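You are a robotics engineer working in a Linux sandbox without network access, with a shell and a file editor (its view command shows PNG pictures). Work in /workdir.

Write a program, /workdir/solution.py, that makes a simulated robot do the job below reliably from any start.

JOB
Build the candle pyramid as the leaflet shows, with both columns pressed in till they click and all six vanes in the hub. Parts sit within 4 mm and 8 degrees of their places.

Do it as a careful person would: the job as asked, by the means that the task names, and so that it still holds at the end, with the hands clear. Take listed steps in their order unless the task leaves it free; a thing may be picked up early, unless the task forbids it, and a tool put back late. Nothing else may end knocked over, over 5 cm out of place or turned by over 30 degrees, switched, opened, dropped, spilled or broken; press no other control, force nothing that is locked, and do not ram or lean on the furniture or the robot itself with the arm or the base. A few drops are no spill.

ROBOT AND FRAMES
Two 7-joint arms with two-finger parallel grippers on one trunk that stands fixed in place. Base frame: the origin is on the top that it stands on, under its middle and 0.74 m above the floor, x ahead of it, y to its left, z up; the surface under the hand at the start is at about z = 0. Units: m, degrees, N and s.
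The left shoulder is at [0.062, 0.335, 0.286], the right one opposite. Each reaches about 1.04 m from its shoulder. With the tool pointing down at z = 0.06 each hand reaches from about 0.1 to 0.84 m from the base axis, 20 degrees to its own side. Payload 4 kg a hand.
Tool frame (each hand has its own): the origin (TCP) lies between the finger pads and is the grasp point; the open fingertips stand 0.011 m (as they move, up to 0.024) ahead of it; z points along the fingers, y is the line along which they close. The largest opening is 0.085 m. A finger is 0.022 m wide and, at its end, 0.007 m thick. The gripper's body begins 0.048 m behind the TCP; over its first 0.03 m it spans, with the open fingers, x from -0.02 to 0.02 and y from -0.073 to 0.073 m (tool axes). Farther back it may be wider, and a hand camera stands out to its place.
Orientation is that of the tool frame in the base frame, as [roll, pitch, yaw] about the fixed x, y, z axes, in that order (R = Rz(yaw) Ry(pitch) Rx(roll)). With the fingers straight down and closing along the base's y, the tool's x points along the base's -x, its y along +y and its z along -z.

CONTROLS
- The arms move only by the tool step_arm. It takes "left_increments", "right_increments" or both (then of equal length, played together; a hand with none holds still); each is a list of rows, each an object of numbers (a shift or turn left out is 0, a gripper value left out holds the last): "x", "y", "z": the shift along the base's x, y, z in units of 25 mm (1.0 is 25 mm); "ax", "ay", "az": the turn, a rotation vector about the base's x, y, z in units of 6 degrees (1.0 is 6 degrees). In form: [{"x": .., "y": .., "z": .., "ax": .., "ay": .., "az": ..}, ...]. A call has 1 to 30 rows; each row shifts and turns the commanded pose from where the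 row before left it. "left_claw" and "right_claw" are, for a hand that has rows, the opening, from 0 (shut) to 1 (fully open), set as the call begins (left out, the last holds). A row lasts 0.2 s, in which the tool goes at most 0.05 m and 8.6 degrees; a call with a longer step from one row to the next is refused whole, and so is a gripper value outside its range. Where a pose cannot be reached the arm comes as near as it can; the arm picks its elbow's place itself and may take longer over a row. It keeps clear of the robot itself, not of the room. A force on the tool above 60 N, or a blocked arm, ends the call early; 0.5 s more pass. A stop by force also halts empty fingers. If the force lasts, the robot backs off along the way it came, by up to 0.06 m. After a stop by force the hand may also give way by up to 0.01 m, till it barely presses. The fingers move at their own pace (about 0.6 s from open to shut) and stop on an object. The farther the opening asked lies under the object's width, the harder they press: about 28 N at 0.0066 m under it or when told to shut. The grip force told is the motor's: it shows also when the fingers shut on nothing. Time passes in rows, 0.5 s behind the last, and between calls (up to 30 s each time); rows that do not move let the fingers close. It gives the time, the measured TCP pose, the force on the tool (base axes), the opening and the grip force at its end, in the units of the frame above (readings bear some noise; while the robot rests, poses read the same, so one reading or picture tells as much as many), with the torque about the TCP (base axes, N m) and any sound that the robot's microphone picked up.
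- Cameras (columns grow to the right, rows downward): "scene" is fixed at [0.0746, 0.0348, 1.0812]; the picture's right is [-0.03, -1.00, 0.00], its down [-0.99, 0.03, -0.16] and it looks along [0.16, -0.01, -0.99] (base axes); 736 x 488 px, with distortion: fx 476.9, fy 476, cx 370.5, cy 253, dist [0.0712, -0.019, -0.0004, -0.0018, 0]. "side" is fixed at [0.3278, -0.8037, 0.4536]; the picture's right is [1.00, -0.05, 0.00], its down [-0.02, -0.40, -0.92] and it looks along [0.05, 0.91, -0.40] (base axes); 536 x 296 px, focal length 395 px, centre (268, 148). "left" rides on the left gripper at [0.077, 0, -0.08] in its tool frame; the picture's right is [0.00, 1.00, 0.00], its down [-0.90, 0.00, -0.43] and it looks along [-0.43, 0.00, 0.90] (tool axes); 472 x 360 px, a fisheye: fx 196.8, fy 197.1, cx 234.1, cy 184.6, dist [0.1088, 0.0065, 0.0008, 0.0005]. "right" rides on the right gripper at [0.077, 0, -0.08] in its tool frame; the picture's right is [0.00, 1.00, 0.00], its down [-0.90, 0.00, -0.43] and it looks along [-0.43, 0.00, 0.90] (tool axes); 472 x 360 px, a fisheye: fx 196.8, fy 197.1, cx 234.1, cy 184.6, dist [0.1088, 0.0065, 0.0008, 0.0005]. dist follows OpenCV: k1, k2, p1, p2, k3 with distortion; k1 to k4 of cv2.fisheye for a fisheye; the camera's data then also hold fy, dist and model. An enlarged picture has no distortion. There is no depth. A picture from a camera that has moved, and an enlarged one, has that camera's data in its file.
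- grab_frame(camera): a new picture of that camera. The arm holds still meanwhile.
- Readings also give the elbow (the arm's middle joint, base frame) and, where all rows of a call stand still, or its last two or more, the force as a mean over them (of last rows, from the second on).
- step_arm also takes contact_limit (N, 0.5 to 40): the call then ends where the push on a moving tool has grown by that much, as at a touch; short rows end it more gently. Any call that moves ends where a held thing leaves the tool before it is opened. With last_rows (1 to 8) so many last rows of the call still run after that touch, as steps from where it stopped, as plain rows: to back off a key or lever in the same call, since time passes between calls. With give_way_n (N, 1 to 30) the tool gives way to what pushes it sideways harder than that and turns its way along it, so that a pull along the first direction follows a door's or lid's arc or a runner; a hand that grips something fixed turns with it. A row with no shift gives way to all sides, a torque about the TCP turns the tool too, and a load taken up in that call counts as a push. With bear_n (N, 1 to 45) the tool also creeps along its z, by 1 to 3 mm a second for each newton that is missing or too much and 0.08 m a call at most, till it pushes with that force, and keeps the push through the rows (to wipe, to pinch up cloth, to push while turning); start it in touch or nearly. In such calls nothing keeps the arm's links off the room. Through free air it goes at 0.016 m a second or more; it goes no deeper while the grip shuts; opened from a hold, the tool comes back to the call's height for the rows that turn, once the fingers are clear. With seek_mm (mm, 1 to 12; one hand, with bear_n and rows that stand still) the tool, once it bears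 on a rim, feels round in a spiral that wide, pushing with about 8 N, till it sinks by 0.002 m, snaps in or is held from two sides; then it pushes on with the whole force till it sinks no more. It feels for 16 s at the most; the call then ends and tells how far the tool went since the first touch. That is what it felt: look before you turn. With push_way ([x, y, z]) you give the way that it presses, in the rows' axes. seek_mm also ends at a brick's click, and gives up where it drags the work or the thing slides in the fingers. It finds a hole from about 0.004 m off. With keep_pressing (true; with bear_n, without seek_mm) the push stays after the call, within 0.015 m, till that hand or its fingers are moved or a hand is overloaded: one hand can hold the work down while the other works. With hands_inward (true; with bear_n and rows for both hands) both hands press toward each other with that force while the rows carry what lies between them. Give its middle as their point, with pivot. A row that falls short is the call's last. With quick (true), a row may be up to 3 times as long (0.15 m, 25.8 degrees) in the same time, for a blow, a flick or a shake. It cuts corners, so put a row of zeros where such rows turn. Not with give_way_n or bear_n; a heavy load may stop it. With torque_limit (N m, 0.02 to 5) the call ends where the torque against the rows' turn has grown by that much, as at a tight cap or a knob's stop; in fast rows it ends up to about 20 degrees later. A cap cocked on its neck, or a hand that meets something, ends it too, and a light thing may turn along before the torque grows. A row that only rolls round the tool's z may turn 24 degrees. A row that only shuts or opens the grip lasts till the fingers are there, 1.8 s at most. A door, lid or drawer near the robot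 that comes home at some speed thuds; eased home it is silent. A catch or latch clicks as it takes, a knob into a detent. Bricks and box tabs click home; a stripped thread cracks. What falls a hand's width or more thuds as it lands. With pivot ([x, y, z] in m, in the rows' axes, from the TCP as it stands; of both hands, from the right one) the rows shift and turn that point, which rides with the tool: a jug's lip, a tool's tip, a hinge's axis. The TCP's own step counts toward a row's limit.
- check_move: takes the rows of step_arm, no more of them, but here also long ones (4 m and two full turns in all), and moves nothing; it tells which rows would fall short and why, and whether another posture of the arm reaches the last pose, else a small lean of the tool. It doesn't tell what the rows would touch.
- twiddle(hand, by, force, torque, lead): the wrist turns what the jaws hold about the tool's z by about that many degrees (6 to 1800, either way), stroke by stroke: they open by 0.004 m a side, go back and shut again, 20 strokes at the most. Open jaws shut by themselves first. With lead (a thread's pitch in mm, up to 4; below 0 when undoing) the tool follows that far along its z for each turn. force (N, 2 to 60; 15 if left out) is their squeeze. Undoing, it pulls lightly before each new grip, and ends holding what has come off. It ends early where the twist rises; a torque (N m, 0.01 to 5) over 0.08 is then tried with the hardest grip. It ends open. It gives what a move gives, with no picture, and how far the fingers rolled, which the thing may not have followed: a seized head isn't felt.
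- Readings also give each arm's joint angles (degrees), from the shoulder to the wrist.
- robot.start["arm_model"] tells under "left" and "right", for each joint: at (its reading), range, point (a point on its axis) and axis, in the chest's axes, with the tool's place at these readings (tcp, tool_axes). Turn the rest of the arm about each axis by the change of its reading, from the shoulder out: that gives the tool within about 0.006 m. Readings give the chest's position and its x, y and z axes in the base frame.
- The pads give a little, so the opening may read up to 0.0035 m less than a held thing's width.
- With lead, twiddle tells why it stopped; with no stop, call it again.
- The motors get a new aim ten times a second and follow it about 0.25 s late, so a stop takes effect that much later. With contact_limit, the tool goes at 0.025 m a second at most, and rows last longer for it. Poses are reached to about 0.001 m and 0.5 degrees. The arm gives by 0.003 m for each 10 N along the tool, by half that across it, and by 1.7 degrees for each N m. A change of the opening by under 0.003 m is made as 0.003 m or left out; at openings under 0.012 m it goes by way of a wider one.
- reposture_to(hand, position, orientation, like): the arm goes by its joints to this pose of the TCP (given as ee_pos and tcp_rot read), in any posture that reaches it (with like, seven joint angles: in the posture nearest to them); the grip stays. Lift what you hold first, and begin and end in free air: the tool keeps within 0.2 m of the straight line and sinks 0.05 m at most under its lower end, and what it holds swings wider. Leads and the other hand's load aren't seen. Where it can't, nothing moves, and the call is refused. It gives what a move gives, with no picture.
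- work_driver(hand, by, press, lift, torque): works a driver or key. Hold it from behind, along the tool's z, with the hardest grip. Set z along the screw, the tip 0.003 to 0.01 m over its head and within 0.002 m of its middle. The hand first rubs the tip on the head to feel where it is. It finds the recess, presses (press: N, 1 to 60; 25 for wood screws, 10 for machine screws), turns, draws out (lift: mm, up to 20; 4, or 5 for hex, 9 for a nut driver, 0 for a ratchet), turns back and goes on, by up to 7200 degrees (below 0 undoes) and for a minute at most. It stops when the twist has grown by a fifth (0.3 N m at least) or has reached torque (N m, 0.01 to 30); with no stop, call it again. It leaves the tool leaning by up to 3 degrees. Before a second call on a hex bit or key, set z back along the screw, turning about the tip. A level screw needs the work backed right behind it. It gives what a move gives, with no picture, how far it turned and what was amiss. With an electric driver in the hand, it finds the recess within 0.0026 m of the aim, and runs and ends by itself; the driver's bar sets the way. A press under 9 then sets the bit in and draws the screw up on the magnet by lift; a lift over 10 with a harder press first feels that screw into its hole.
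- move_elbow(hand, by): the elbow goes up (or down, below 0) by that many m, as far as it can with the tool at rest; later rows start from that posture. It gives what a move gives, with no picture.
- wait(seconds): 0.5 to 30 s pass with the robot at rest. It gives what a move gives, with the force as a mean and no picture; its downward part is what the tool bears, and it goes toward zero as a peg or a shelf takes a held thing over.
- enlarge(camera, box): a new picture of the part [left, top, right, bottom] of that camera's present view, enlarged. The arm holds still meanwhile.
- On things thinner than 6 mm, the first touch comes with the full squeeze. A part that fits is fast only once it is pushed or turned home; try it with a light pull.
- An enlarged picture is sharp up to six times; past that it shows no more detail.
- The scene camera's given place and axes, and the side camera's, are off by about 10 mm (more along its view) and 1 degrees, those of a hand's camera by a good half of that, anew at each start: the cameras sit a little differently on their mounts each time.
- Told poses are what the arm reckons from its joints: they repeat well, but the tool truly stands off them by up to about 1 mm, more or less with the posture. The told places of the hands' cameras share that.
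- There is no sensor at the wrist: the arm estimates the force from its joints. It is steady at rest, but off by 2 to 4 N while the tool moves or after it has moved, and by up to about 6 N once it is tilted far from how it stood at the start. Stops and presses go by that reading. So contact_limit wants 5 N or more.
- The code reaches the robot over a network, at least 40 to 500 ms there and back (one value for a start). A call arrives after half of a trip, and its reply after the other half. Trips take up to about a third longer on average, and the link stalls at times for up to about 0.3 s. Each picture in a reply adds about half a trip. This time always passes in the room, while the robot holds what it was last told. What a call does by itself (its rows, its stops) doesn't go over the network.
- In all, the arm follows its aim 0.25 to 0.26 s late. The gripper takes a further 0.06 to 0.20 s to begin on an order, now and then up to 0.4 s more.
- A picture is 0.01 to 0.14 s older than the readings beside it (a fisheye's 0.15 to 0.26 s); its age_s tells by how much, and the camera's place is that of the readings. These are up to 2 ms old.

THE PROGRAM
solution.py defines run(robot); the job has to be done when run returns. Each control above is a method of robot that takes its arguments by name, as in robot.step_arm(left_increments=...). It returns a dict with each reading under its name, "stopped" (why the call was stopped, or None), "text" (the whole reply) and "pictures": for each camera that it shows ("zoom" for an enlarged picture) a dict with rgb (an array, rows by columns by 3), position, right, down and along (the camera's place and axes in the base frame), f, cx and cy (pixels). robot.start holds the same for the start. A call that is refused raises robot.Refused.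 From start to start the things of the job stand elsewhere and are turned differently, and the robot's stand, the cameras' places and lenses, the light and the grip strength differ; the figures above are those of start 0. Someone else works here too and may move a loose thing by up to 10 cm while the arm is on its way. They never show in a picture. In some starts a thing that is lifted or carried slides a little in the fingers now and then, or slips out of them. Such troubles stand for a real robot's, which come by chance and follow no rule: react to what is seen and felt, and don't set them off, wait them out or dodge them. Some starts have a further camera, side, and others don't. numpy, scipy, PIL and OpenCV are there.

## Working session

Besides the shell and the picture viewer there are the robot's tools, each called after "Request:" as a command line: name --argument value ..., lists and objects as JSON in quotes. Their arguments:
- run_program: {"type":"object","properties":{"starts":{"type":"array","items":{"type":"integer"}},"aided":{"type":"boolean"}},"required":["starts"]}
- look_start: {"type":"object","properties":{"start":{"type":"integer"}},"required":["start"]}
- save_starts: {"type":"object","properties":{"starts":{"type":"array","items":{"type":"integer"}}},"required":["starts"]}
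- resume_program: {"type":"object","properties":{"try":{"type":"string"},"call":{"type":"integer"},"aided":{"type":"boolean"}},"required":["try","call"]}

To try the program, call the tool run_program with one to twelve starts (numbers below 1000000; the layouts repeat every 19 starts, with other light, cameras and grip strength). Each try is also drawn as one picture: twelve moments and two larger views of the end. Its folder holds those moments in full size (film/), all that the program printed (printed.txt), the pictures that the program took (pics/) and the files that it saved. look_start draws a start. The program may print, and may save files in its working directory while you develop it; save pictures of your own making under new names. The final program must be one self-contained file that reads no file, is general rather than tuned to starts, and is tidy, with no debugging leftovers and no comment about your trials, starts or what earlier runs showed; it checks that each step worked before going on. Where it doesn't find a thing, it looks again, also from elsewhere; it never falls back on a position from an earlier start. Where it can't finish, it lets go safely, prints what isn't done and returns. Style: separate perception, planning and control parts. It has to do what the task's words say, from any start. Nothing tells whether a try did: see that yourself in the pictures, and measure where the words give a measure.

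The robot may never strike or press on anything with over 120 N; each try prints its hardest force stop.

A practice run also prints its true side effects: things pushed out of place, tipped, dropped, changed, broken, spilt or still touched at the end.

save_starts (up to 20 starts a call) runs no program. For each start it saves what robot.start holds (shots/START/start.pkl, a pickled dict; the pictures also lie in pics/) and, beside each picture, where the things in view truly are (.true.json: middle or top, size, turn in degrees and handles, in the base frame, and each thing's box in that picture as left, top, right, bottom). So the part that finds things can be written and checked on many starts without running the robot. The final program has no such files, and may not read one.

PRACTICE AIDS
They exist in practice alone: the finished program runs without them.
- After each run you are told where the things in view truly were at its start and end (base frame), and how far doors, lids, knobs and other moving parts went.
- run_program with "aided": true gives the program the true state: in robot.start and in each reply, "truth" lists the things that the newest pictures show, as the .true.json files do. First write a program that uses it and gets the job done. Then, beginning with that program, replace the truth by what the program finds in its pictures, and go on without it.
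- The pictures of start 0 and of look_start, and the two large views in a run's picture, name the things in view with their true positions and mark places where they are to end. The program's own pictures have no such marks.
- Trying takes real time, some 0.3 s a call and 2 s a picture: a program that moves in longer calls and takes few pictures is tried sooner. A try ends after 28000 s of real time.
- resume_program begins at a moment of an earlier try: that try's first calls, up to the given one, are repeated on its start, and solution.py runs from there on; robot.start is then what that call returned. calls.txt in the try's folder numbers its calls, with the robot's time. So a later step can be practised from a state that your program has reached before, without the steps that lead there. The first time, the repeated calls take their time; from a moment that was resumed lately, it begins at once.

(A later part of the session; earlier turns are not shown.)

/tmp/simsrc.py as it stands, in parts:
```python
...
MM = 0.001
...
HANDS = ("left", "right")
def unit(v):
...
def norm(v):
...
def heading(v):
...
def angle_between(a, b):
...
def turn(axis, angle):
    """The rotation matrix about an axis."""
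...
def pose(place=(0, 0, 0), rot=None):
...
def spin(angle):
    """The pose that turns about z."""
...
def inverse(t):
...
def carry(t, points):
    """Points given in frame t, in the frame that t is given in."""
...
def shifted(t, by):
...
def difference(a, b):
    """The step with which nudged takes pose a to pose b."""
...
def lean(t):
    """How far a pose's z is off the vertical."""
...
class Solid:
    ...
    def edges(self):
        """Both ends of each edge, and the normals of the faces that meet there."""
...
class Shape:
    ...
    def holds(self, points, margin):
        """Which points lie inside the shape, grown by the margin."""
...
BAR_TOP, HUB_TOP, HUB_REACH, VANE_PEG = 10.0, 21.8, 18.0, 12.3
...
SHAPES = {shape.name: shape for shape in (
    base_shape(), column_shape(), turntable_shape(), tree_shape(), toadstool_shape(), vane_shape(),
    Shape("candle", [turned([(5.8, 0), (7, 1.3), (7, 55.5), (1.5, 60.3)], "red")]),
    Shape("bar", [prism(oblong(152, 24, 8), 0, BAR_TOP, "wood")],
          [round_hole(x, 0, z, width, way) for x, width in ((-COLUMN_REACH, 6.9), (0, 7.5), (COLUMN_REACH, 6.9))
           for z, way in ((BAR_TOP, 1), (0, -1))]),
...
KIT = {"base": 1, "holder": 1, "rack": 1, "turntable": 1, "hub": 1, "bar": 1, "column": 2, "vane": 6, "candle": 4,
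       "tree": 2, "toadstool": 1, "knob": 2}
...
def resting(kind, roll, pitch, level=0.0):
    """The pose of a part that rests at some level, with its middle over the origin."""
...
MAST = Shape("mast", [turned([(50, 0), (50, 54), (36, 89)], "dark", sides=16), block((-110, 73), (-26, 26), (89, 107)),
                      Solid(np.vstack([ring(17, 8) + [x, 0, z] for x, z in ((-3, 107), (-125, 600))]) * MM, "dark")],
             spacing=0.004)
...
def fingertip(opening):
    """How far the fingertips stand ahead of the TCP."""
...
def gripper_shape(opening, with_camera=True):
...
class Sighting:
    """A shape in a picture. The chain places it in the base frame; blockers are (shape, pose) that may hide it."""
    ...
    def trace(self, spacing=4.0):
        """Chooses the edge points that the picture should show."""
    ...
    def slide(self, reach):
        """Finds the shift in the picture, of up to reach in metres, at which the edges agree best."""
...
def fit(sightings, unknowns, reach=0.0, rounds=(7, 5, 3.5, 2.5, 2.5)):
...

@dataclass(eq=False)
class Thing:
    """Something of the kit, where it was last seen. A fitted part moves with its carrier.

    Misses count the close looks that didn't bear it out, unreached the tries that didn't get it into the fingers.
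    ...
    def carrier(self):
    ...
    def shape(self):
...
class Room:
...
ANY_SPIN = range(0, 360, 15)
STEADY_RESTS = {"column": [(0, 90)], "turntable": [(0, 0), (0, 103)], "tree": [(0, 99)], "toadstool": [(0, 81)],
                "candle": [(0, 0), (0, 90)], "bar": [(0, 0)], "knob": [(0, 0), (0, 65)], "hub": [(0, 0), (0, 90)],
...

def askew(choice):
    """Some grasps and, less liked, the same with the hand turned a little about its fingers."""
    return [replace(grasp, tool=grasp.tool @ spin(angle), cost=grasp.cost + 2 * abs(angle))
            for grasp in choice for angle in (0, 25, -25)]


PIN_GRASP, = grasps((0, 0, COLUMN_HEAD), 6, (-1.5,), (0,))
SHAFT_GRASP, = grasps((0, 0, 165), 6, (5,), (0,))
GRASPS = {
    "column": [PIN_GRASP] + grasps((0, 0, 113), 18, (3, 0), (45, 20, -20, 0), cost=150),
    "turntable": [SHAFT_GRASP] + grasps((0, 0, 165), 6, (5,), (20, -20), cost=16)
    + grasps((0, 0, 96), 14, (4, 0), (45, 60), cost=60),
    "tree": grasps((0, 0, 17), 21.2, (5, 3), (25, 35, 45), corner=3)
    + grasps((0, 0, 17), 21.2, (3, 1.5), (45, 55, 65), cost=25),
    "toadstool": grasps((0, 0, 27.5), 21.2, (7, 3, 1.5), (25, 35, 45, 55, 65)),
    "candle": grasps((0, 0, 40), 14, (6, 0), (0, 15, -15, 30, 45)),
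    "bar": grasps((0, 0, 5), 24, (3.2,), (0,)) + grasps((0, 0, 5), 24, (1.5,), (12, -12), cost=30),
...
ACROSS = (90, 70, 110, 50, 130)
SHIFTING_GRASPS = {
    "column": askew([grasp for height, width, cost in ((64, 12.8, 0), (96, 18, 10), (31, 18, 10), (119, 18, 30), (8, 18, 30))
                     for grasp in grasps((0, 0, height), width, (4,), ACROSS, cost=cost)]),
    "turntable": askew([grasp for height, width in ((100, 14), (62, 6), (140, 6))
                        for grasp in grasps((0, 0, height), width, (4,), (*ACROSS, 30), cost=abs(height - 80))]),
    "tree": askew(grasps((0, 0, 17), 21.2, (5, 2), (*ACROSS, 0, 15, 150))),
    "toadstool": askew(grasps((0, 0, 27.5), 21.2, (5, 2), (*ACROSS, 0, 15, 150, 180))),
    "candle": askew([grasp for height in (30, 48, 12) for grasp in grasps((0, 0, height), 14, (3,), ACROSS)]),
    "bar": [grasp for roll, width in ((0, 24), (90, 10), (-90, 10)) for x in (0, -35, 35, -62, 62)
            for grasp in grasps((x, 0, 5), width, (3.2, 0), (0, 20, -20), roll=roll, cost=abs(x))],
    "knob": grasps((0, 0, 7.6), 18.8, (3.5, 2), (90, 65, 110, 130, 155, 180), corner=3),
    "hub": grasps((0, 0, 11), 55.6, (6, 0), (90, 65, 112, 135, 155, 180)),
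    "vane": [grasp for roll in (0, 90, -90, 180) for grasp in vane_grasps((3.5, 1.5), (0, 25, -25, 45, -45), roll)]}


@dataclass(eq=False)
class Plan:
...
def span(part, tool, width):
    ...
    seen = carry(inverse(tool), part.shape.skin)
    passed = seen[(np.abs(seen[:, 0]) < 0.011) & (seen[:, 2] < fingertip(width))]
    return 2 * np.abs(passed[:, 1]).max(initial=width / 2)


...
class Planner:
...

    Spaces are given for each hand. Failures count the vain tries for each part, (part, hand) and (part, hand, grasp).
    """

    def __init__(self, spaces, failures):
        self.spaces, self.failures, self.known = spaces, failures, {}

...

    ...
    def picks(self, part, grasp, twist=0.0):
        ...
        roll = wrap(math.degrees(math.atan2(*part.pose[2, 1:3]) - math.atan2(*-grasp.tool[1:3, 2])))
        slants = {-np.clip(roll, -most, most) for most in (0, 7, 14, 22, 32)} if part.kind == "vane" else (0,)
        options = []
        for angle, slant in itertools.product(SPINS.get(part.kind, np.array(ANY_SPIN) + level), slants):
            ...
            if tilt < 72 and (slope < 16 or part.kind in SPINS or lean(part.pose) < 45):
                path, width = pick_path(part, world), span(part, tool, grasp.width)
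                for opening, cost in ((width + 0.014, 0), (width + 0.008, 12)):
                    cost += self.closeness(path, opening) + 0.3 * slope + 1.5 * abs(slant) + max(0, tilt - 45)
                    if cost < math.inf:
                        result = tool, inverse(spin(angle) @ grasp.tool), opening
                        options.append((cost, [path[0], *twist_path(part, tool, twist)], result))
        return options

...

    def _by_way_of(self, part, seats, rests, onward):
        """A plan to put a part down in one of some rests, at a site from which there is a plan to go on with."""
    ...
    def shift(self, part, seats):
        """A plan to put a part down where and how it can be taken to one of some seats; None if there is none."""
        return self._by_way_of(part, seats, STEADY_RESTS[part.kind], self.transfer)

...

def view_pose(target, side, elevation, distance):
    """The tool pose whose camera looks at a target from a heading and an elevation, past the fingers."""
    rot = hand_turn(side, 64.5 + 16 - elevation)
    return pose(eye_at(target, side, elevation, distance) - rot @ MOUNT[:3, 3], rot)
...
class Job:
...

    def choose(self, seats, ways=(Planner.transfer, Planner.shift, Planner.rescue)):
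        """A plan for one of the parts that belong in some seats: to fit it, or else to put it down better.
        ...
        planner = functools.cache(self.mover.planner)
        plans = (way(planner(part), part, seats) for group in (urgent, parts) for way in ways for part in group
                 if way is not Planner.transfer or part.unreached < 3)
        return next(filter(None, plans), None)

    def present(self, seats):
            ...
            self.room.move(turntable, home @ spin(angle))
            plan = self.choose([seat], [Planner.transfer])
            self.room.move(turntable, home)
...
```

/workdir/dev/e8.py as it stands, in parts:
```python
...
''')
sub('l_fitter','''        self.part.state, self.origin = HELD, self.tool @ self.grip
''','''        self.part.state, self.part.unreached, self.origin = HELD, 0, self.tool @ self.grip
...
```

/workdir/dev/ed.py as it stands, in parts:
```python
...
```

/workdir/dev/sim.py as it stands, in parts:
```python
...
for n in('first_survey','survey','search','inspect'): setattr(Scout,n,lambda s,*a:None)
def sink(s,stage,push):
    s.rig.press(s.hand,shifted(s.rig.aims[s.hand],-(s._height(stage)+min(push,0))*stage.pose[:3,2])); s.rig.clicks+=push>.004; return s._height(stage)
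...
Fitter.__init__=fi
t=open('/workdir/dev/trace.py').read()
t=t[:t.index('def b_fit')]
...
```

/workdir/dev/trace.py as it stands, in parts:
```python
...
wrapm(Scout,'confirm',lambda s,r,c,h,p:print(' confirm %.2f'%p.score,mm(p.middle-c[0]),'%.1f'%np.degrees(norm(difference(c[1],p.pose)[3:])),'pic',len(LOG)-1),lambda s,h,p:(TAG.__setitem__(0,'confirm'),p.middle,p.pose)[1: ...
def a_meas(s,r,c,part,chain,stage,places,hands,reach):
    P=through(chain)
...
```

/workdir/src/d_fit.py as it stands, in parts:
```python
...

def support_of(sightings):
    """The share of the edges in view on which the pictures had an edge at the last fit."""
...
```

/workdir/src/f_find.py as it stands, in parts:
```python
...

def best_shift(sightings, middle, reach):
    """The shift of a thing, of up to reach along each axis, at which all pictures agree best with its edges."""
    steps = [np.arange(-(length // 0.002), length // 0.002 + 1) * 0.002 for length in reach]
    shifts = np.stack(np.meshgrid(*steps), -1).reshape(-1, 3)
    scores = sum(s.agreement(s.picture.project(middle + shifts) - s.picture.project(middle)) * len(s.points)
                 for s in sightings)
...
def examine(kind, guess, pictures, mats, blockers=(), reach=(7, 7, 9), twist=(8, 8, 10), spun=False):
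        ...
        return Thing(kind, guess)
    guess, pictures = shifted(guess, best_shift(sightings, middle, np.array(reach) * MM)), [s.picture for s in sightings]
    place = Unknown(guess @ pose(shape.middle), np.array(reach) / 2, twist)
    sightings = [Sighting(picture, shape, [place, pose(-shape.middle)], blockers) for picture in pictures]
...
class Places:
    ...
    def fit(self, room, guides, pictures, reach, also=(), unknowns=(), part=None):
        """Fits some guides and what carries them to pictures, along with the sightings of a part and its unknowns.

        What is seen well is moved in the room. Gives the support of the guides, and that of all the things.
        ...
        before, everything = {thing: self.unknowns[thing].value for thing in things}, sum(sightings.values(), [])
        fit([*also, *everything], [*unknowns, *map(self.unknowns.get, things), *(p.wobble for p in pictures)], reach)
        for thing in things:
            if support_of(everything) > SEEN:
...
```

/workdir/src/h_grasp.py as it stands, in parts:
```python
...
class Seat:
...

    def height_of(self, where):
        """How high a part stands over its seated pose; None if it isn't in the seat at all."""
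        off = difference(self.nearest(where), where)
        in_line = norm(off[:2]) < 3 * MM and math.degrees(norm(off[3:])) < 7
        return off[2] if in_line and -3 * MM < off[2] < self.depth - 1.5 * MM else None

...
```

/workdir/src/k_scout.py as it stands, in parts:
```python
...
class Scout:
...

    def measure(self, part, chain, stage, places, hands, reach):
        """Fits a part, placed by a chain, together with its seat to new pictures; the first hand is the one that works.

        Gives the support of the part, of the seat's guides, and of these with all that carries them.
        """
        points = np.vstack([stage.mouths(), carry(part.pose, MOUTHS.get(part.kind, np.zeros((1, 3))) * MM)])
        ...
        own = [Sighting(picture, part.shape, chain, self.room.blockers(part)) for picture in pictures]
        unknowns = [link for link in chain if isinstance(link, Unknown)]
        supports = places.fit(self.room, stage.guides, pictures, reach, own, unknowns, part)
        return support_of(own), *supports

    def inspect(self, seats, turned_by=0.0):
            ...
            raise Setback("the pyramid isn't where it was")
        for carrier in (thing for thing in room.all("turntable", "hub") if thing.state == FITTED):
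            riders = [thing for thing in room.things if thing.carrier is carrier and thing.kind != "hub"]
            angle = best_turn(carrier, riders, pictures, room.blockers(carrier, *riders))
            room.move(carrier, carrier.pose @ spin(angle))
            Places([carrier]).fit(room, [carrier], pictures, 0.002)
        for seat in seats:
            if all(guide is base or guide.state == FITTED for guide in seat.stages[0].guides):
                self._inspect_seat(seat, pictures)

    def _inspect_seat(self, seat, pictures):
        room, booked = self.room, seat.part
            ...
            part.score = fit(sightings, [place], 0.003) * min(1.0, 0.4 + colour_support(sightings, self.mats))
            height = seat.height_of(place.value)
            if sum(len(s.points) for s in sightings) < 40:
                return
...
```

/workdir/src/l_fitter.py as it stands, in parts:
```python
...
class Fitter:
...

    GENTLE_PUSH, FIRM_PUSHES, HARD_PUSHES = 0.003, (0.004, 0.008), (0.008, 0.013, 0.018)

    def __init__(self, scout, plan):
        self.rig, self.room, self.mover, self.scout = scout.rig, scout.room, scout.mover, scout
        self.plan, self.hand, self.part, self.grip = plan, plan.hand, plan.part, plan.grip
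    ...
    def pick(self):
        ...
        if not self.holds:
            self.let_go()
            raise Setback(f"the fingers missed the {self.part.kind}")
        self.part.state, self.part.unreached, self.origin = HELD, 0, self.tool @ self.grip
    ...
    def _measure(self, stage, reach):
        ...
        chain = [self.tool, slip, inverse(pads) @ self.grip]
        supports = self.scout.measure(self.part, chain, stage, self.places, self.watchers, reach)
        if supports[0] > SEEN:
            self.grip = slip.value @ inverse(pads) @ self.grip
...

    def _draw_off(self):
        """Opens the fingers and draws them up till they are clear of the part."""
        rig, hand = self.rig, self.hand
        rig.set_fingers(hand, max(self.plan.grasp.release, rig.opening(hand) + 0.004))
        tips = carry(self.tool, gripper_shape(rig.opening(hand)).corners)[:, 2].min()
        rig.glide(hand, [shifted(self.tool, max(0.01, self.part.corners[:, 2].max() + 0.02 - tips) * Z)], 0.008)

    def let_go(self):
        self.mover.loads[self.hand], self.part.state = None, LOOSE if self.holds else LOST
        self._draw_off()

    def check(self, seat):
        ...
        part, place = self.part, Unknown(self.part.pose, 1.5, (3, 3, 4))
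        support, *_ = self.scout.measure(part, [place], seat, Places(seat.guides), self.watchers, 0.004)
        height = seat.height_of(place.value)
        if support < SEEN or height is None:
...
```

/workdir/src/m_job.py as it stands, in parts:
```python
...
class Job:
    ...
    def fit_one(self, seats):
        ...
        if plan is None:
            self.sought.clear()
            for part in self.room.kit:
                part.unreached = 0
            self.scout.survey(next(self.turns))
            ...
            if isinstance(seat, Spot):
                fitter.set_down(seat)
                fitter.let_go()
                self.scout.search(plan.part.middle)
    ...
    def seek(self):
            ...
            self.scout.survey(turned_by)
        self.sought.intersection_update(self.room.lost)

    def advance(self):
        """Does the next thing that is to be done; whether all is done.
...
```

```bash
cd /workdir/dev && cp -r ../src /tmp/src_ctx9 && python3 - <<'E'
from ed import *
# 1
sub('f_find','''def best_shift(sightings, middle, reach):
    """The shift of a thing, of up to reach along each axis, at which all pictures agree best with its edges."""
    steps = [np.arange(-(length // 0.002), length // 0.002 + 1) * 0.002 for length in reach]
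    shifts = np.stack(np.meshgrid(*steps), -1).reshape(-1, 3)
''','''def best_shift(sightings, thing, reach):
    """The shift of a thing, of up to reach along each axis, at which all pictures agree best with its edges."""
    steps = [np.arange(-(length // 0.002), length // 0.002 + 1) * 0.002 for length in reach]
    shifts, middle = np.stack(np.meshgrid(*steps), -1).reshape(-1, 3), thing.middle
    shifts = shifts[shifts[:, 2] >= min(0.0, -thing.corners[:, 2].min() - 2.5 * MM)]
''')
sub('f_find','''    guess, pictures = shifted(guess, best_shift(sightings, middle, np.array(reach) * MM)), [s.picture for s in sightings]
''','''    guess = shifted(guess, best_shift(sightings, Thing(kind, guess), np.array(reach) * MM))
    pictures = [sighting.picture for sighting in sightings]
''')
# 2
sub('d_fit','''def support_of(sightings):''','''def fit_from(guesses, sightings, place):
    """Fits a place from the first of some guesses, and from the others while it fits poorly; these must do clearly better."""
    unknowns, best, values = [place, *(sighting.picture.wobble for sighting in sightings)], -math.inf, None
    for k, guess in enumerate(guesses):
        if best < 0.65:
            for unknown in unknowns:
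                unknown.value = guess if unknown is place else unknown.prior
            merit = fit(sightings, unknowns, 0.002) - 0.1 * bool(k)
            if merit > best:
                best, values = merit, [unknown.value for unknown in unknowns]
    for unknown, value in zip(unknowns, values):
        unknown.value = value


def support_of(sightings):''')
sub('f_find','''        """Fits some guides and what carries them to pictures, along with the sightings of a part and its unknowns.
''','''        """Fits some guides and what carries them to pictures, from up to reach off, along with some more sightings.
''')
sub('f_find','''        fit([*also, *everything], [*unknowns, *map(self.unknowns.get, things), *(p.wobble for p in pictures)], reach)
''','''        for sighting in everything:
            sighting.slide(reach)
        fit([*also, *everything], [*unknowns, *map(self.unknowns.get, things), *(p.wobble for p in pictures)])
''')
sub('k_scout','''    def measure(self, part, chain, stage, places, hands, reach):
        """Fits a part, placed by a chain, together with its seat to new pictures; the first hand is the one that works.

        Gives the support of the part, of the seat's guides, and of these with all that carries them.
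''','''    def measure(self, part, chain, stage, places, hands, reach, guesses):
        """Fits a part, placed by a chain, together with its seat to new pictures; the first hand is the one that works.

        The guesses are further values to try for the chain's unknown.
        Gives the support of the part, of the seat's guides, and of these with all that carries them.
''')
sub('k_scout','''        unknowns = [link for link in chain if isinstance(link, Unknown)]
        supports = places.fit(self.room, stage.guides, pictures, reach, own, unknowns, part)
''','''        place, = (link for link in chain if isinstance(link, Unknown))
        fit_from([place.value, *guesses], own, place)
        supports = places.fit(self.room, stage.guides, pictures, reach, own, [place], part)
''')
sub('l_fitter','''        supports = self.scout.measure(self.part, chain, stage, self.places, self.watchers, reach)
''','''        guesses = [self.plan.grip @ inverse(self.grip) @ pads, *(pads @ step for step in self.SLIPS)]
        supports = self.scout.measure(self.part, chain, stage, self.places, self.watchers, reach, guesses)
''')
sub('l_fitter','''(0.008, 0.013, 0.018)
''','''(0.008, 0.013, 0.018)
    SLIPS = [step for size in (1, -1, 2, -2)
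             for step in (pose(0.004 * size * Z), pose(0.004 * size * X), pose(rot=turn(Y, 10 * size)))]
''')
sub('l_fitter','''        support, *_ = self.scout.measure(part, [place], seat, Places(seat.guides), self.watchers, 0.004)
''','''        guesses = [shifted(seat.nearest(part.pose), height * Z) for height in (0, 0.004)]
        support, *_ = self.scout.measure(part, [place], seat, Places(seat.guides), self.watchers, 0.004, guesses)
''')
# 3
cut('k_scout','''        for carrier in (thing for thing in room.all("turntable", "hub")''','''        for seat in seats:
            if all(guide''','''        for carrier in (thing for thing in room.all("turntable", "hub") if thing.state == FITTED):
            self._inspect_spin(carrier, pictures)
''')
sub('k_scout','''    def _inspect_seat(self, seat, pictures):''','''    def _inspect_spin(self, carrier, pictures):
        """Finds how a part that can spin is turned, by its own edges and those of the parts in its holes."""
        room = self.room
        riders = [thing for thing in room.things if thing.carrier is carrier and thing.kind != "hub"]
        room.move(carrier, carrier.pose @ spin(best_turn(carrier, riders, pictures, room.blockers(carrier, *riders))))
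        places = Places([carrier])
        riding = [Sighting(picture, rider.shape, [*places.chain(carrier), inverse(carrier.pose) @ rider.pose],
                           room.blockers(rider)) for rider in riders for picture in pictures]
        places.fit(room, [carrier], pictures, 0.002, riding)

    def _inspect_seat(self, seat, pictures):''')
sub('k_scout','''            height = seat.height_of(place.value)
            if sum(''','''            height = seat.height_of(place.value, 1.8 if booked else 1.0)
            if sum(''')
sub('h_grasp','''    def height_of(self, where):
        """How high a part stands over its seated pose; None if it isn't in the seat at all."""
        off = difference(self.nearest(where), where)
        in_line = norm(off[:2]) < 3 * MM and math.degrees(norm(off[3:])) < 7
''','''    def height_of(self, where, leeway=1.0):
        """How high a part stands over its seated pose; None if it isn't in the seat at all."""
        off = difference(self.nearest(where), where)
        in_line = norm(off[:2]) < leeway * 3 * MM and math.degrees(norm(off[3:])) < leeway * 7
''')
sub('m_job','''            self.sought.clear()
            for part in self.room.kit:''','''            self.sought.clear()
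            self.doubtful = True
            for part in self.room.kit:''')
sub('m_job','''        self.sought.intersection_update(self.room.lost)
''','''        self.sought.intersection_update(self.room.lost)
        self.doubtful |= any(thing.state == LOST and thing.pose is not None for thing in new)
''')
# 5
sub('l_fitter','''    def _draw_off(self):
        """Opens the fingers and draws them up till they are clear of the part."""
        rig, hand = self.rig, self.hand
        rig.set_fingers(hand, max(self.plan.grasp.release, rig.opening(hand) + 0.004))
        tips = carry(self.tool, gripper_shape(rig.opening(hand)).corners)[:, 2].min()
        rig.glide(hand, [shifted(self.tool, max(0.01, self.part.corners[:, 2].max() + 0.02 - tips) * Z)], 0.008)

    def let_go(self):
        self.mover.loads[self.hand], self.part.state = None, LOOSE if self.holds else LOST
        self._draw_off()
''','''    def _draw_off(self, backward=0.0):
        """Opens the fingers and draws them back by some distance, and then up till they are clear of the part."""
        rig, hand = self.rig, self.hand
        rig.set_fingers(hand, max(self.plan.grasp.release, rig.opening(hand) + 0.004))
        back = backed(self.tool, backward)
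        tips = carry(back, gripper_shape(rig.opening(hand)).corners)[:, 2].min()
        rig.glide(hand, [back, shifted(back, max(0.01, self.part.corners[:, 2].max() + 0.02 - tips) * Z)], 0.008)

    def let_go(self, on_mat=False):
        self.mover.loads[self.hand], self.part.state = None, LOOSE if self.holds else LOST
        self._draw_off(0.02 * on_mat)
''')
sub('l_fitter','''            self.let_go()
            raise Setback(f"the fingers missed''','''            self.let_go(on_mat=True)
            raise Setback(f"the fingers missed''')
sub('l_fitter','''            self.let_go()
            self.room.lose(part)''','''            self.let_go(on_mat=part.corners[:, 2].min() < 3 * MM)
            self.room.lose(part)''')
sub('m_job','''                fitter.set_down(seat)
                fitter.let_go()''','''                fitter.set_down(seat)
                fitter.let_go(on_mat=True)''')
sub('/workdir/dev/trace.py' if False else 'dev/trace.py','def a_meas(s,r,c,part,chain,stage,places,hands,reach):','def a_meas(s,r,c,part,chain,stage,places,hands,reach,*a):')
E
cat d6.py d11.py; grep -n best_shift *.py
```

```text
from sim import *
def top(job,focus,R=.17,S=1300):
    n=int(2*R*S); im=np.full((n,n,3),255,np.uint8); c=focus.middle
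    P=lambda p:(int(n/2-(p[1]-c[1])*S),int(n/2-(p[0]-c[0])*S))
    sp=job.mover.space('left',(focus,),True)
    for p,r in sorted(zip(sp.points,sp.radii),key=lambda e:e[0][2]):
        z=min(p[2]/.25,1); col=(int(230-230*z),int(230-150*z),int(230))
        cv2.circle(im,P(p),int(r*S) if r>.02 else 1,col,1 if r>.02 else -1)
    for nrm,off in sp.walls:
        t=np.cross(nrm,Z); cv2.line(im,P(nrm*off-2*t),P(nrm*off+2*t),(0,0,0),1)
    for p in carry(focus.pose,focus.shape.skin): cv2.circle(im,P(p),0,(255,0,0),-1)
    return im
def opts(job,v,seats):
    P=job.mover.planner(v)
    print(v.kind,mm(v.middle),Rotation.from_matrix(v.pose[:3,:3]).as_euler('xyz',degrees=True),mm(v.corners[:,2].min()),'seat',[(mm(s.pose[:3,3]),round(heading(s.pose[:3,0]))) for s in seats])
    for i,g in enumerate(GRASPS[v.kind]+SHIFTING_GRASPS[v.kind]):
        pk=P.picks(v,g)
        if pk: print('  ',i,g in GRASPS[v.kind],'%.0f w%.1f'%(g.cost,g.width*1e3),len(pk),'%.0f'%min(p[0] for p in pk),['%.0f'%P.cheapest(h,pk)[0] for h in HANDS],['%.0f'%P._landing(seats,g,h)[0] for h in HANDS] if g in GRASPS[v.kind] else '')
if __name__=='__main__':
    ims=[]
    for r,c in ((19,128),(20,800),(22,1041),(23,772),(24,844),(25,307)):
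        job=make(f'017_start{r}',c); seats=job.open_seats(); print('==',r)
        for v in [t for t in job.room.all(*seats[0].kinds) if t.state==LOOSE][:1]:
            opts(job,v,seats); ims.append(top(job,v))
    cv2.imwrite('/workdir/view/a.png',np.vstack([np.hstack(ims[:3]),np.hstack(ims[3:6])]))
from d6 import *
ims=[]
for r in sys.argv[1:]:
    c=max(int(os.path.basename(f)[:-4]) for f in glob.glob(f'/workdir/runs/sim_{r}/st/*.pkl'))
    job=make('sim_'+r,c); seats=job.open_seats(); print('==',r,c)
    for v in [t for t in job.room.all(*seats[0].kinds) if t.state==LOOSE][:1]:
        opts(job,v,seats); ims.append(top(job,v,.2,1100))
cv2.imwrite('/workdir/view/a.png',np.hstack(ims))
```

```bash
cd /workdir/dev && timeout 550 python3 d11.py 018_start32 018_start33
```

```text
== 018_start32 164
tree [422.5 -66.    8.8] [-179.993   77.745   38.654] 0.0 seat [(array([317.5,   5.1,  25.7]), -57)]
== 018_start33 472
vane [410.6  76.1   8.6] [135.283   0.652  -2.167] 0.0 seat [(array([ 323.4, -110.9,  199.6]), -120)]
```

View /workdir/view/a.png

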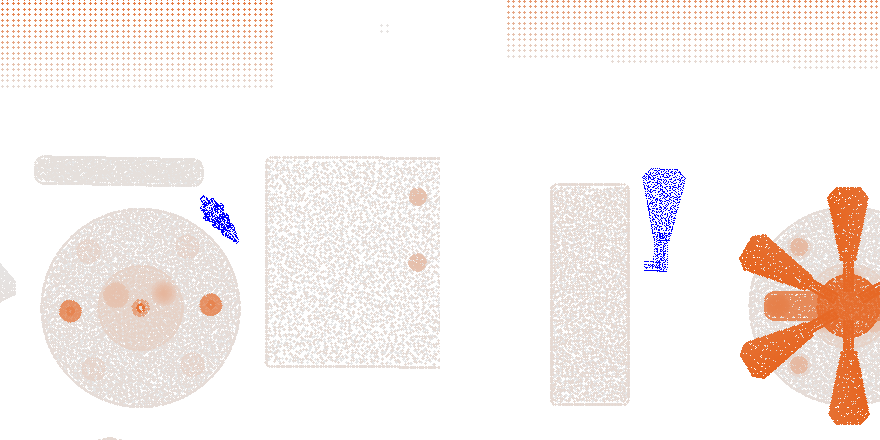

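```bash
cd /workdir/dev && cat d13.py; cat > d14.py <<'E'
from sim import *
def com(sh):
    g=np.stack(np.meshgrid(*[np.arange(a,b,.0005) for a,b in zip(sh.corners.min(0),sh.corners.max(0))]),-1).reshape(-1,3)
    return g[sh.holds(g,0)].mean(0)
def settle(sh,c,up):
    P=sh.corners-c
    h=lambda u:-(P@u).min()
    for it in range(4000):
        a=unit(np.cross(up,[.3,.5,.8])); b=np.cross(up,a)
        C=[unit(up+.004*(math.cos(t)*a+math.sin(t)*b)) for t in np.linspace(0,2*np.pi,90,endpoint=False)+it]
        H=-(P@np.array(C).T).min(0); k=H.argmin()
        if H[k]>h(up)+2e-6: break
        up=C[k]
        if it>1200: break
    return round(math.degrees(math.atan2(up[1],up[2]))),round(-math.degrees(math.asin(up[0]))),round(h(up)*1e3,1)
sh=SHAPES['vane']; c=com(sh); print(c)
for r in range(-180,180,10):
    print(r,[settle(sh,c,(turn(Y,p)@turn(X,r))[2]) for p in (0,10,-10)])
E
python3 d14.py
```

```text
from sim import *
from scipy.spatial import ConvexHull
for kind in ('vane','tree','toadstool','turntable','column','bar','hub'):
    sh=SHAPES[kind]; rng=np.random.default_rng(0); lo,hi=sh.corners.min(0),sh.corners.max(0); p=rng.uniform(lo,hi,(400000,3)); com=p[sh.holds(p,0)].mean(0)
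    if kind!='vane': com[:2]=0
    res=collections.Counter()
    for i in range(60):
        n=unit(rng.normal(size=3)); h=lambda n:-((sh.corners-com)@n).min()
        for k in range(600):
            c=unit(n+rng.normal(size=(24,3))*(.02 if k<500 else .003)); hs=-((sh.corners-com)@c.T).min(0)
            if hs.min()<h(n): n=c[hs.argmin()]
        roll,pitch=np.degrees(np.arctan2(n[1],n[2])),-np.degrees(np.arcsin(n[0]))
        res[(round(roll/2)*2,round(pitch/2)*2) if kind in('vane','bar') else round(np.degrees(np.arccos(n[2]))/2)*2]+=1
    print(kind,mm(com),dict(res))
[0.034 0.    0.004]
-180 [(164, 0, np.float64(6.7)), (164, 0, np.float64(6.7)), (164, 0, np.float64(6.7))]
-170 [(164, 0, np.float64(6.8)), (164, 0, np.float64(6.7)), (164, 0, np.float64(6.7))]
-160 [(164, 0, np.float64(6.7)), (164, 0, np.float64(6.7)), (164, 0, np.float64(6.7))]
-150 [(164, 0, np.float64(6.7)), (164, 0, np.float64(6.8)), (164, 0, np.float64(6.7))]
-140 [(164, 0, np.float64(6.7)), (164, 0, np.float64(6.7)), (164, 0, np.float64(6.8))]
-130 [(-131, -10, np.float64(12.9)), (-131, -10, np.float64(12.9)), (-130, -10, np.float64(12.9))]
-120 [(-89, -9, np.float64(10.1)), (-89, -9, np.float64(10.1)), (-89, -9, np.float64(10.1))]
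-110 [(-89, -9, np.float64(10.1)), (-89, -9, np.float64(10.1)), (-89, -9, np.float64(10.1))]
-100 [(-89, -9, np.float64(10.1)), (-89, -9, np.float64(10.1)), (-89, -9, np.float64(10.1))]
-90 [(-89, -9, np.float64(10.1)), (-89, -9, np.float64(10.1)), (-89, -9, np.float64(10.1))]
-80 [(-89, -9, np.float64(10.1)), (-89, -9, np.float64(10.1)), (-89, -9, np.float64(10.1))]
-70 [(-70, -3, np.float64(10.8)), (-66, -2, np.float64(10.8)), (-89, -9, np.float64(10.1))]
-60 [(-30, 10, np.float64(9.8)), (-38, 9, np.float64(9.9)), (-61, 0, np.float64(10.8))]
-50 [(-39, 9, np.float64(10.0)), (-38, 9, np.float64(9.9)), (-30, 10, np.float64(9.8))]
-40 [(-30, 10, np.float64(9.8)), (-30, 10, np.float64(9.8)), (-38, 9, np.float64(10.0))]
-30 [(-30, 10, np.float64(9.8)), (-30, 10, np.float64(9.8)), (-30, 10, np.float64(9.8))]
-20 [(-30, 10, np.float64(9.8)), (-30, 10, np.float64(9.8)), (-30, 10, np.float64(9.8))]
-10 [(-30, 10, np.float64(9.8)), (-30, 10, np.float64(9.8)), (-30, 10, np.float64(9.8))]
0 [(-30, 10, np.float64(9.8)), (-30, 10, np.float64(9.8)), (-30, 10, np.float64(9.8))]
10 [(-30, 10, np.float64(9.8)), (-30, 10, np.float64(9.8)), (-30, 10, np.float64(9.8))]
20 [(-30, 10, np.float64(9.8)), (-30, 10, np.float64(9.8)), (-30, 10, np.float64(9.8))]
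30 [(-30, 10, np.float64(9.8)), (-30, 10, np.float64(9.8)), (-30, 10, np.float64(9.8))]
40 [(90, -9, np.float64(10.0)), (92, -9, np.float64(10.0)), (90, -9, np.float64(10.0))]
50 [(90, -9, np.float64(10.0)), (150, 5, np.float64(6.7)), (90, -9, np.float64(10.0))]
60 [(90, -9, np.float64(10.0)), (90, -9, np.float64(10.0)), (91, -9, np.float64(10.0))]
70 [(90, -9, np.float64(10.0)), (91, -9, np.float64(10.0)), (91, -9, np.float64(10.0))]
80 [(90, -9, np.float64(10.0)), (91, -9, np.float64(10.0)), (90, -9, np.float64(10.0))]
90 [(92, -9, np.float64(10.0)), (150, 5, np.float64(6.7)), (150, 5, np.float64(6.7))]
100 [(150, 5, np.float64(6.7)), (150, 5, np.float64(6.7)), (150, 5, np.float64(6.7))]
110 [(150, 5, np.float64(6.7)), (150, 5, np.float64(6.7)), (150, 5, np.float64(6.7))]
120 [(150, 5, np.float64(6.7)), (150, 5, np.float64(6.7)), (150, 5, np.float64(6.7))]
130 [(150, 5, np.float64(6.7)), (150, 5, np.float64(6.7)), (150, 5, np.float64(6.7))]
140 [(150, 5, np.float64(6.7)), (150, 5, np.float64(6.7)), (150, 5, np.float64(6.8))]
150 [(150, 5, np.float64(6.7)), (150, 5, np.float64(6.7)), (150, 5, np.float64(6.7))]
160 [(164, 0, np.float64(6.7)), (154, 4, np.float64(6.8)), (164, 0, np.float64(6.7))]
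170 [(164, 0, np.float64(6.8)), (164, 0, np.float64(6.7)), (164, 0, np.float64(6.8))]
```

```bash
cd /workdir/dev && python3 - <<'E'
from ed import *
cut('h_grasp','STEADY_RESTS =','\n\n@dataclass(eq=False)\nclass Seat','''# Resting poses as (roll, pitch), in ranks: a part is fitted from the first rank, and turned over to it from the next.
RANKED_RESTS = {"column": [[(0, 90)]], "turntable": [[(0, 0), (0, 103)]], "tree": [[(0, 99)]],
                "toadstool": [[(0, 81)], [(0, 180)]], "candle": [[(0, 0), (0, 90)]], "bar": [[(0, 0)], [(90, 0)]],
                "knob": [[(0, 0), (0, 65)], [(0, 180)]], "hub": [[(0, 0), (0, 90)], [(0, 180)]],
                "vane": [[(-34, 9)], [(-86, -9)], [(150, 0)]]}
# Further poses, as (roll, pitch, height), from which a part settles into a resting pose when it is let go.
SETTLING = {("tree", (0, 99)): [(0, 70)], ("toadstool", (0, 81)): [(0, 105)], ("bar", (0, 0)): [(48, 0), (-48, 0)],
            ("knob", (0, 0)): [(0, 22)], ("hub", (0, 0)): [(0, 20), (0, 40)],
            ("vane", (-34, 9)): [(-50, 3), (0, 9), (15, 0, 0.008)], ("vane", (-86, -9)): [(-103, -9), (-118, -9)]}
''')
cut('h_grasp','def askew(choice):','PIN_GRASP, =','''def askew(choice):
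    """Some grasps and, less liked, the same with the hand turned a little about its fingers or shifted across them."""
    return [replace(grasp, tool=grasp.tool @ change, cost=grasp.cost + cost) for grasp in choice
            for change, cost in ((np.eye(4), 0), (spin(25), 50), (spin(-25), 50), (pose(0.005 * X), 45), (pose(-0.005 * X), 45))]


def grasps_along(stations, bites, tilts):
    """Grasps on the axis of a round part at some (height, width, cost)."""
    return [grasp for height, width, cost in stations for grasp in grasps((0, 0, height), width, bites, tilts, cost=cost)]


def grasps_by_ends(length, bites):
    return [grasp for roll in (90, -90) for grasp in grasps((0, 0, length / 2), length, bites, (0,), roll=roll, cost=60)]


''')
cut('h_grasp','SHIFTING_GRASPS = {','\n\n@dataclass(eq=False)\nclass Plan','''SHIFTING_GRASPS = {
    "column": askew(grasps_along(((64, 12.8, 0), (96, 18, 10), (31, 18, 10), (119, 18, 30), (8, 18, 30), (139, 6, 80)), (4,), ACROSS)),
    "turntable": askew(grasps_along(((100, 14, 20), (62, 6, 20), (140, 6, 60)), (4,), (*ACROSS, 30))),
    "tree": askew(grasps_along([(17, 21.2, 0)], (5, 2), (*ACROSS, 0, 15, 150))
                  + grasps_along(((34, 17, 30), (4, 14.8, 40), (44, 12.8, 50), (-5, 6, 80)), (3.5, 1.5), (100, 80, 120))),
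    "toadstool": askew(grasps_along([(27.5, 21.2, 0)], (5, 2), (*ACROSS, 0, 15, 150, 180))
                       + grasps_along(((12, 14.8, 30), (2, 14.8, 40)), (3.5, 1.5), (80, 100, 60)) + grasps_by_ends(35, (3,))),
    "candle": askew(grasps_along(((30, 14, 0), (48, 14, 0), (12, 14, 0)), (3,), ACROSS) + grasps_by_ends(60.3, (4,))),
    "bar": [grasp for roll, width in ((0, 24), (90, 10), (-90, 10)) for x in (0, -35, 35, -62, 62)
            for grasp in grasps((x, 0, 5), width, (3.2, 0), (0, 20, -20), roll=roll, cost=abs(x))],
    "knob": askew(grasps((0, 0, 7.6), 18.8, (3.5, 2), (90, 65, 110, 130, 155, 180, 0, 30), corner=3)),
    "hub": askew(grasps((0, 0, 11), 55.6, (6, 0), (90, 65, 112, 135, 155, 180)) + grasps_by_ends(HUB_TOP, (-12,))),
    "vane": [grasp for roll in (0, 90, -90, 180) for grasp in vane_grasps((3.5, 1.5), (0, 25, -25, 45, -45), roll)]
    + [grasp for side in (90, -90) for tilt in range(-90, 91, 15)
       for grasp in grasps((0, 0, -4 - 0.1 * abs(tilt)), 7.8, (3,), (tilt,), side, 180, cost=20)]}
''')
sub('h_grasp','''    passed = seen[(np.abs(seen[:, 0]) < 0.011) & (seen[:, 2] < fingertip(width))]
''','''    passed = seen[(np.abs(seen[:, :2]) < [0.011, width / 2 + 0.012]).all(1) & (seen[:, 2] < fingertip(width))]
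''')
sub('h_grasp','''        slants = {-np.clip(roll, -most, most) for most in (0, 7, 14, 22, 32)} if part.kind == "vane" else (0,)
''','''        by_stem = part.kind == "vane" and abs(grasp.tool[0, 1]) < 0.5
        slants = {-np.clip(roll, -most, most) for most in (0, 7, 14, 22, 32)} if by_stem else (0,)
''')
sub('h_grasp','''                path, width = pick_path(part, world), span(part, tool, grasp.width)
                for opening, cost in ((width + 0.014, 0), (width + 0.008, 12)):
                    cost += self.closeness(path, opening) + 0.3 * slope + 1.5 * abs(slant) + max(0, tilt - 45)
                    if cost < math.inf:
                        result = tool, inverse(spin(angle) @ grasp.tool), opening
                        options.append((cost, [path[0], *twist_path(part, tool, twist)], result))
''','''                width, count = span(part, tool, grasp.width), len(options)
                for room, aside, cost in self.OPENINGS:
                    if not aside or len(options) == count:
                        moved = tool @ pose(aside * Y)
                        path = pick_path(part, part.pose @ moved)
                        cost += self.closeness(path, width + room) + 0.3 * slope + 1.5 * abs(slant) + max(0, tilt - 45)
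                        if cost < math.inf:
                            result = moved, inverse(spin(angle) @ grasp.tool), width + room
                            options.append((cost, [path[0], *twist_path(part, moved, twist)], result))
''')
sub('h_grasp','''    def __init__(self, spaces, failures):
''','''    OPENINGS = ((0.014, 0, 0), (0.008, 0, 12), (0.008, 0.0025, 40), (0.008, -0.0025, 40))

    def __init__(self, spaces, failures):
''')
sub('h_grasp','''and (part, hand, grasp).
    """
''','''and (part, hand, grasp).
    OPENINGS are (how much wider than a part the fingers come, how far off its middle, cost).
    """
''')
cut('h_grasp','    def _by_way_of(','\n\ndef view_pose','''    def plan(self, part, seats, moves):
        """A plan for the first of so many moves that bring a part to one of some seats; None if there is none.

        The moves before the last put it down at a clear site, each time in a rest of a better rank.
        """
        kind = part.kind
        if moves == 1:
            return self.transfer(part, seats)
        for rest in sum(RANKED_RESTS[kind][moves - 2:moves - 1], []):
            if (kind, rest) not in self.known:
                plans = ((self.plan(Thing(kind, site @ resting(kind, *rest)), seats, moves - 1), site) for site in self.sites)
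                costs = itertools.islice(((plan.cost, site) for plan, site in plans if plan), 32 if moves == 2 else 8)
                self.known[kind, rest] = self.spots(kind, rest, [site for _, site in sorted(costs, key=lambda e: e[0])[:12]])
            if plan := self.transfer(part, self.known[kind, rest], GRASPS[kind] + SHIFTING_GRASPS[kind]):
                return plan
        return None
''')
sub('l_fitter','STEADY_RESTS[part.kind]','RANKED_RESTS[part.kind][0]')
sub('m_job','def choose(self, seats, ways=(Planner.transfer, Planner.shift, Planner.rescue)):','def choose(self, seats, most_moves=4):')
sub('m_job','''        plans = (way(planner(part), part, seats) for group in (urgent, parts) for way in ways for part in group
                 if way is not Planner.transfer or part.unreached < 3)
''','''        plans = (planner(part).plan(part, seats, moves) for group in (urgent, parts) for moves in range(1, most_moves + 1)
                 for part in group if moves > 1 or part.unreached < 3)
''')
sub('m_job','self.choose([seat], [Planner.transfer])','self.choose([seat], 1)')
# the sim lets a part settle
sub('dev/sim.py','''def sink(s''','''_sd=Fitter.let_go
def lg(s,on_mat=False):
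    _sd(s,on_mat); p=s.part
    if on_mat and p.state==LOOSE:
        up=p.pose[2,:3]; best=None
        for rest in sum(RANKED_RESTS[p.kind],[]):
            for way in [rest,*SETTLING.get((p.kind,rest),())]:
                R=resting(p.kind,*way); a=angle_between(R[2,:3],up) if p.kind in SPINS else abs(lean(R)-lean(p.pose))
                if best is None or a<best[0]: best=a,rest,R
        if best[0]<5:
            R=best[2]; k=0 if p.kind in SPINS else 2
            site=pose(p.middle*[1,1,0],turn(Z,heading(p.pose[:3,k])-heading(R[:3,k])))
            p.pose=site@resting(p.kind,*best[1]); print(' settled to',best[1])
Fitter.let_go=lg
def sink(s''')
E
cat > drop.py <<'E'
"""drop.py KIND N [seed]: random resting places for a part at its step; is there a plan?"""
from d6 import *
R={'vane':[(-34,9),(-86,-9),(90,-9),(134,0),(150,6),(164,0)],'tree':[(0,102),(0,78),(0,0)],'toadstool':[(0,81),(0,158)],'candle':[(0,90)],'column':[(0,90)],
   'turntable':[(0,102),(0,30)],'bar':[(0,0),(90,0)],'knob':[(0,0),(0,65),(0,110),(0,150),(0,180)],'hub':[(0,0),(0,90),(0,180)]}
def case(kind,seed):
    rng=np.random.default_rng(seed); runs=[d for d in sorted(glob.glob('/workdir/runs/sim_01[78]*')) if not d.endswith(('30','32','33'))]
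    d=runs[rng.integers(len(runs))]; cs=sorted(int(os.path.basename(f)[:-4]) for f in glob.glob(d+'/st/*.pkl'))
    kinds=[k for k,n in KIT.items() for _ in range(n)]
    for c in rng.permutation(cs):
        job=make(os.path.basename(d),c); seats=job.open_seats()
        ps=[p for p in job.room.all(kind) if p.state==LOOSE]
        if seats and kind in seats[0].kinds and ps: break
    p=ps[rng.integers(len(ps))]; rest=R[kind][seed%len(R[kind])]; others=[t for t in job.room.things if t is not p]; holder,=job.room.all('holder')
    cloud=cKDTree(np.vstack([carry(t.pose,t.shape.skin) for t in others if t is not holder]+[job.room.clutter,MAST.skin]))
    def ok(T):
        P=carry(T,p.shape.skin)
        if cloud.query(P,distance_upper_bound=.01)[0].min()<.0015 or any(t.shape.holds(carry(inverse(t.pose),P[::9]),-.0002).any() for t in others if norm(t.middle-P[0])<.3): return False
        return all(norm(P[:,:2]-a.shoulder[:2]).min()>.056 for a in job.rig.arms.values()) and P[:,0].min()>.03
    for k in range(500):
        at=p.middle*[1,1,0]+rng.normal(0,.07,3)*[1,1,0]
        on=(np.abs(carry(inverse(holder.pose),at)[:2])<[.085,.097]).all()
        T=pose(at,turn(Z,rng.uniform(0,360)))@resting(kind,*rest,.018*on)
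        if ok(T): break
    touch=rng.random()<(.5 if kind in('candle','knob','column') else .15) and not on
    if touch:
        w=turn(Z,rng.uniform(0,360))[:,0]*.002
        if kind in('candle','column'): w=unit(np.cross(T[:3,2],Z))*.002
        for k in range(60):
            if not ok(shifted(T,w)): break
            T=shifted(T,w)
    p.pose=T
    for q in ps:
        if q is not p: q.unreached=0
    return job,p,seats,rest
if __name__=='__main__':
    kind=sys.argv[1]; s0=int(sys.argv[3]) if len(sys.argv)>3 else 0; out=[]
    for seed in range(s0,s0+int(sys.argv[2])):
        job,p,seats,rest=case(kind,seed); t=time.process_time(); P=job.mover.planner(p)
        r=next(((m,pl) for m in range(1,5) if (pl:=P.plan(p,seats,m))),None)
        out.append(f'{seed}:{rest[0] or rest[1]}:'+(f'{r[0]}/{r[1].cost:.0f}' if r else 'FAIL')+f'/{time.process_time()-t:.0f}s')
        sys.stdout.write(out[-1]+' '); sys.stdout.flush()
    sys.stdout.write('\n')
E
(timeout 570 python3 drop.py vane 18 > /tmp/dv.txt 2>&1 &) ; timeout 570 python3 drop.py tree 24; cat /tmp/dv.txt
```

```text
0:102:FAIL/11s 1:78:1/164/6s 2:0:2/165/13s 3:102:2/95/12s 4:78:2/140/18s 5:0:1/98/7s 6:102:1/249/2s 7:78:1/147/4s 8:0:1/66/1s 9:102:2/68/7s 10:78:1/224/2s 11:0:2/155/14s 12:102:2/97/11s 13:78:1/116/6s 14:0:1/145/6s 15:102:1/285/2s 16:78:2/93/8s 17:0:1/218/10s 18:102:2/119/10s 19:78:1/183/4s 20:0:1/148/6s 21:102:2/124/15s 22:78:FAIL/10s 23:0:1/53/1s 
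0:-34:1/261/1s 1:-86:2/141/25s 2:90:FAIL/64s 3:134:FAIL/82s 
```

```bash
cd /workdir/dev && cat > d15.py <<'E'
from drop import *
ims=[]
for a in sys.argv[1:]:
    kind,seed=a.split(':'); job,p,seats,rest=case(kind,int(seed)); P=job.mover.planner(p); print('==',a,rest,mm(p.middle))
    n=0
    for i,g in enumerate(GRASPS[kind]+SHIFTING_GRASPS[kind]):
        pk=P.picks(p,g)
        if pk and n<14: n+=1; print('  ',i,'%.0f w%.1f'%(g.cost,g.width*1e3),len(pk),'%.0f'%min(p[0] for p in pk),['%.0f'%P.cheapest(h,pk)[0] for h in HANDS],g.tool[:3,2].round(2))
    ims.append(top(job,p,.16,1100))
while len(ims)%4 and len(ims)>4: ims.append(ims[0]*0)
cv2.imwrite('/workdir/view/a.png',np.vstack([np.hstack(ims[k:k+4]) for k in range(0,len(ims),4)]))
E
python3 d15.py tree:0 tree:22 vane:2 vane:3; cat /tmp/dv.txt
```

```text
== tree:0 (0, 102) [558.7 -36.    8.7]
== tree:22 (0, 78) [550.9 -22.1  12.5]
== vane:2 (90, -9) [217.5 306.7  11.6]
   58 0 w9.4 2 25 ['inf', '126'] [ 0. -1. -0.]
   63 10 w9.4 2 18 ['inf', '118'] [ 0. -1. -0.]
   64 30 w9.4 2 34 ['45', '95'] [ 0.42 -0.91 -0.  ]
   68 30 w9.4 2 25 ['inf', '127'] [ 0. -1. -0.]
   73 40 w9.4 2 18 ['inf', '120'] [ 0. -1. -0.]
   75 60 w9.4 2 34 ['62', '101'] [ 0.42 -0.91 -0.  ]
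== vane:3 (134, 0) [294.9 313.7   8.5]
   63 10 w9.4 1 135 ['inf', 'inf'] [ 0. -1. -0.]
   73 40 w9.4 1 135 ['inf', 'inf'] [ 0. -1. -0.]
   99 20 w7.8 2 46 ['inf', 'inf'] [ 0.   -0.97  0.26]
   100 20 w7.8 2 9 ['inf', 'inf'] [ 0.   -0.87  0.5 ]
   101 20 w7.8 2 10 ['inf', 'inf'] [ 0.   -0.71  0.71]
   102 20 w7.8 2 12 ['37', '121'] [ 0.   -0.5   0.87]
   103 20 w7.8 2 16 ['30', '103'] [ 0.   -0.26  0.97]
   104 20 w7.8 2 41 ['inf', 'inf'] [0. 0. 1.]
   117 20 w7.8 2 24 ['inf', 'inf'] [0. 0. 1.]
   118 20 w7.8 2 16 ['31', '111'] [-0.   -0.26  0.97]
   119 20 w7.8 2 12 ['33', '127'] [-0.   -0.5   0.87]
   120 20 w7.8 2 10 ['inf', 'inf'] [-0.   -0.71  0.71]
   121 20 w7.8 2 10 ['inf', 'inf'] [-0.   -0.87  0.5 ]
0:-34:1/261/1s 1:-86:2/141/25s 2:90:FAIL/64s 3:134:FAIL/82s 
```

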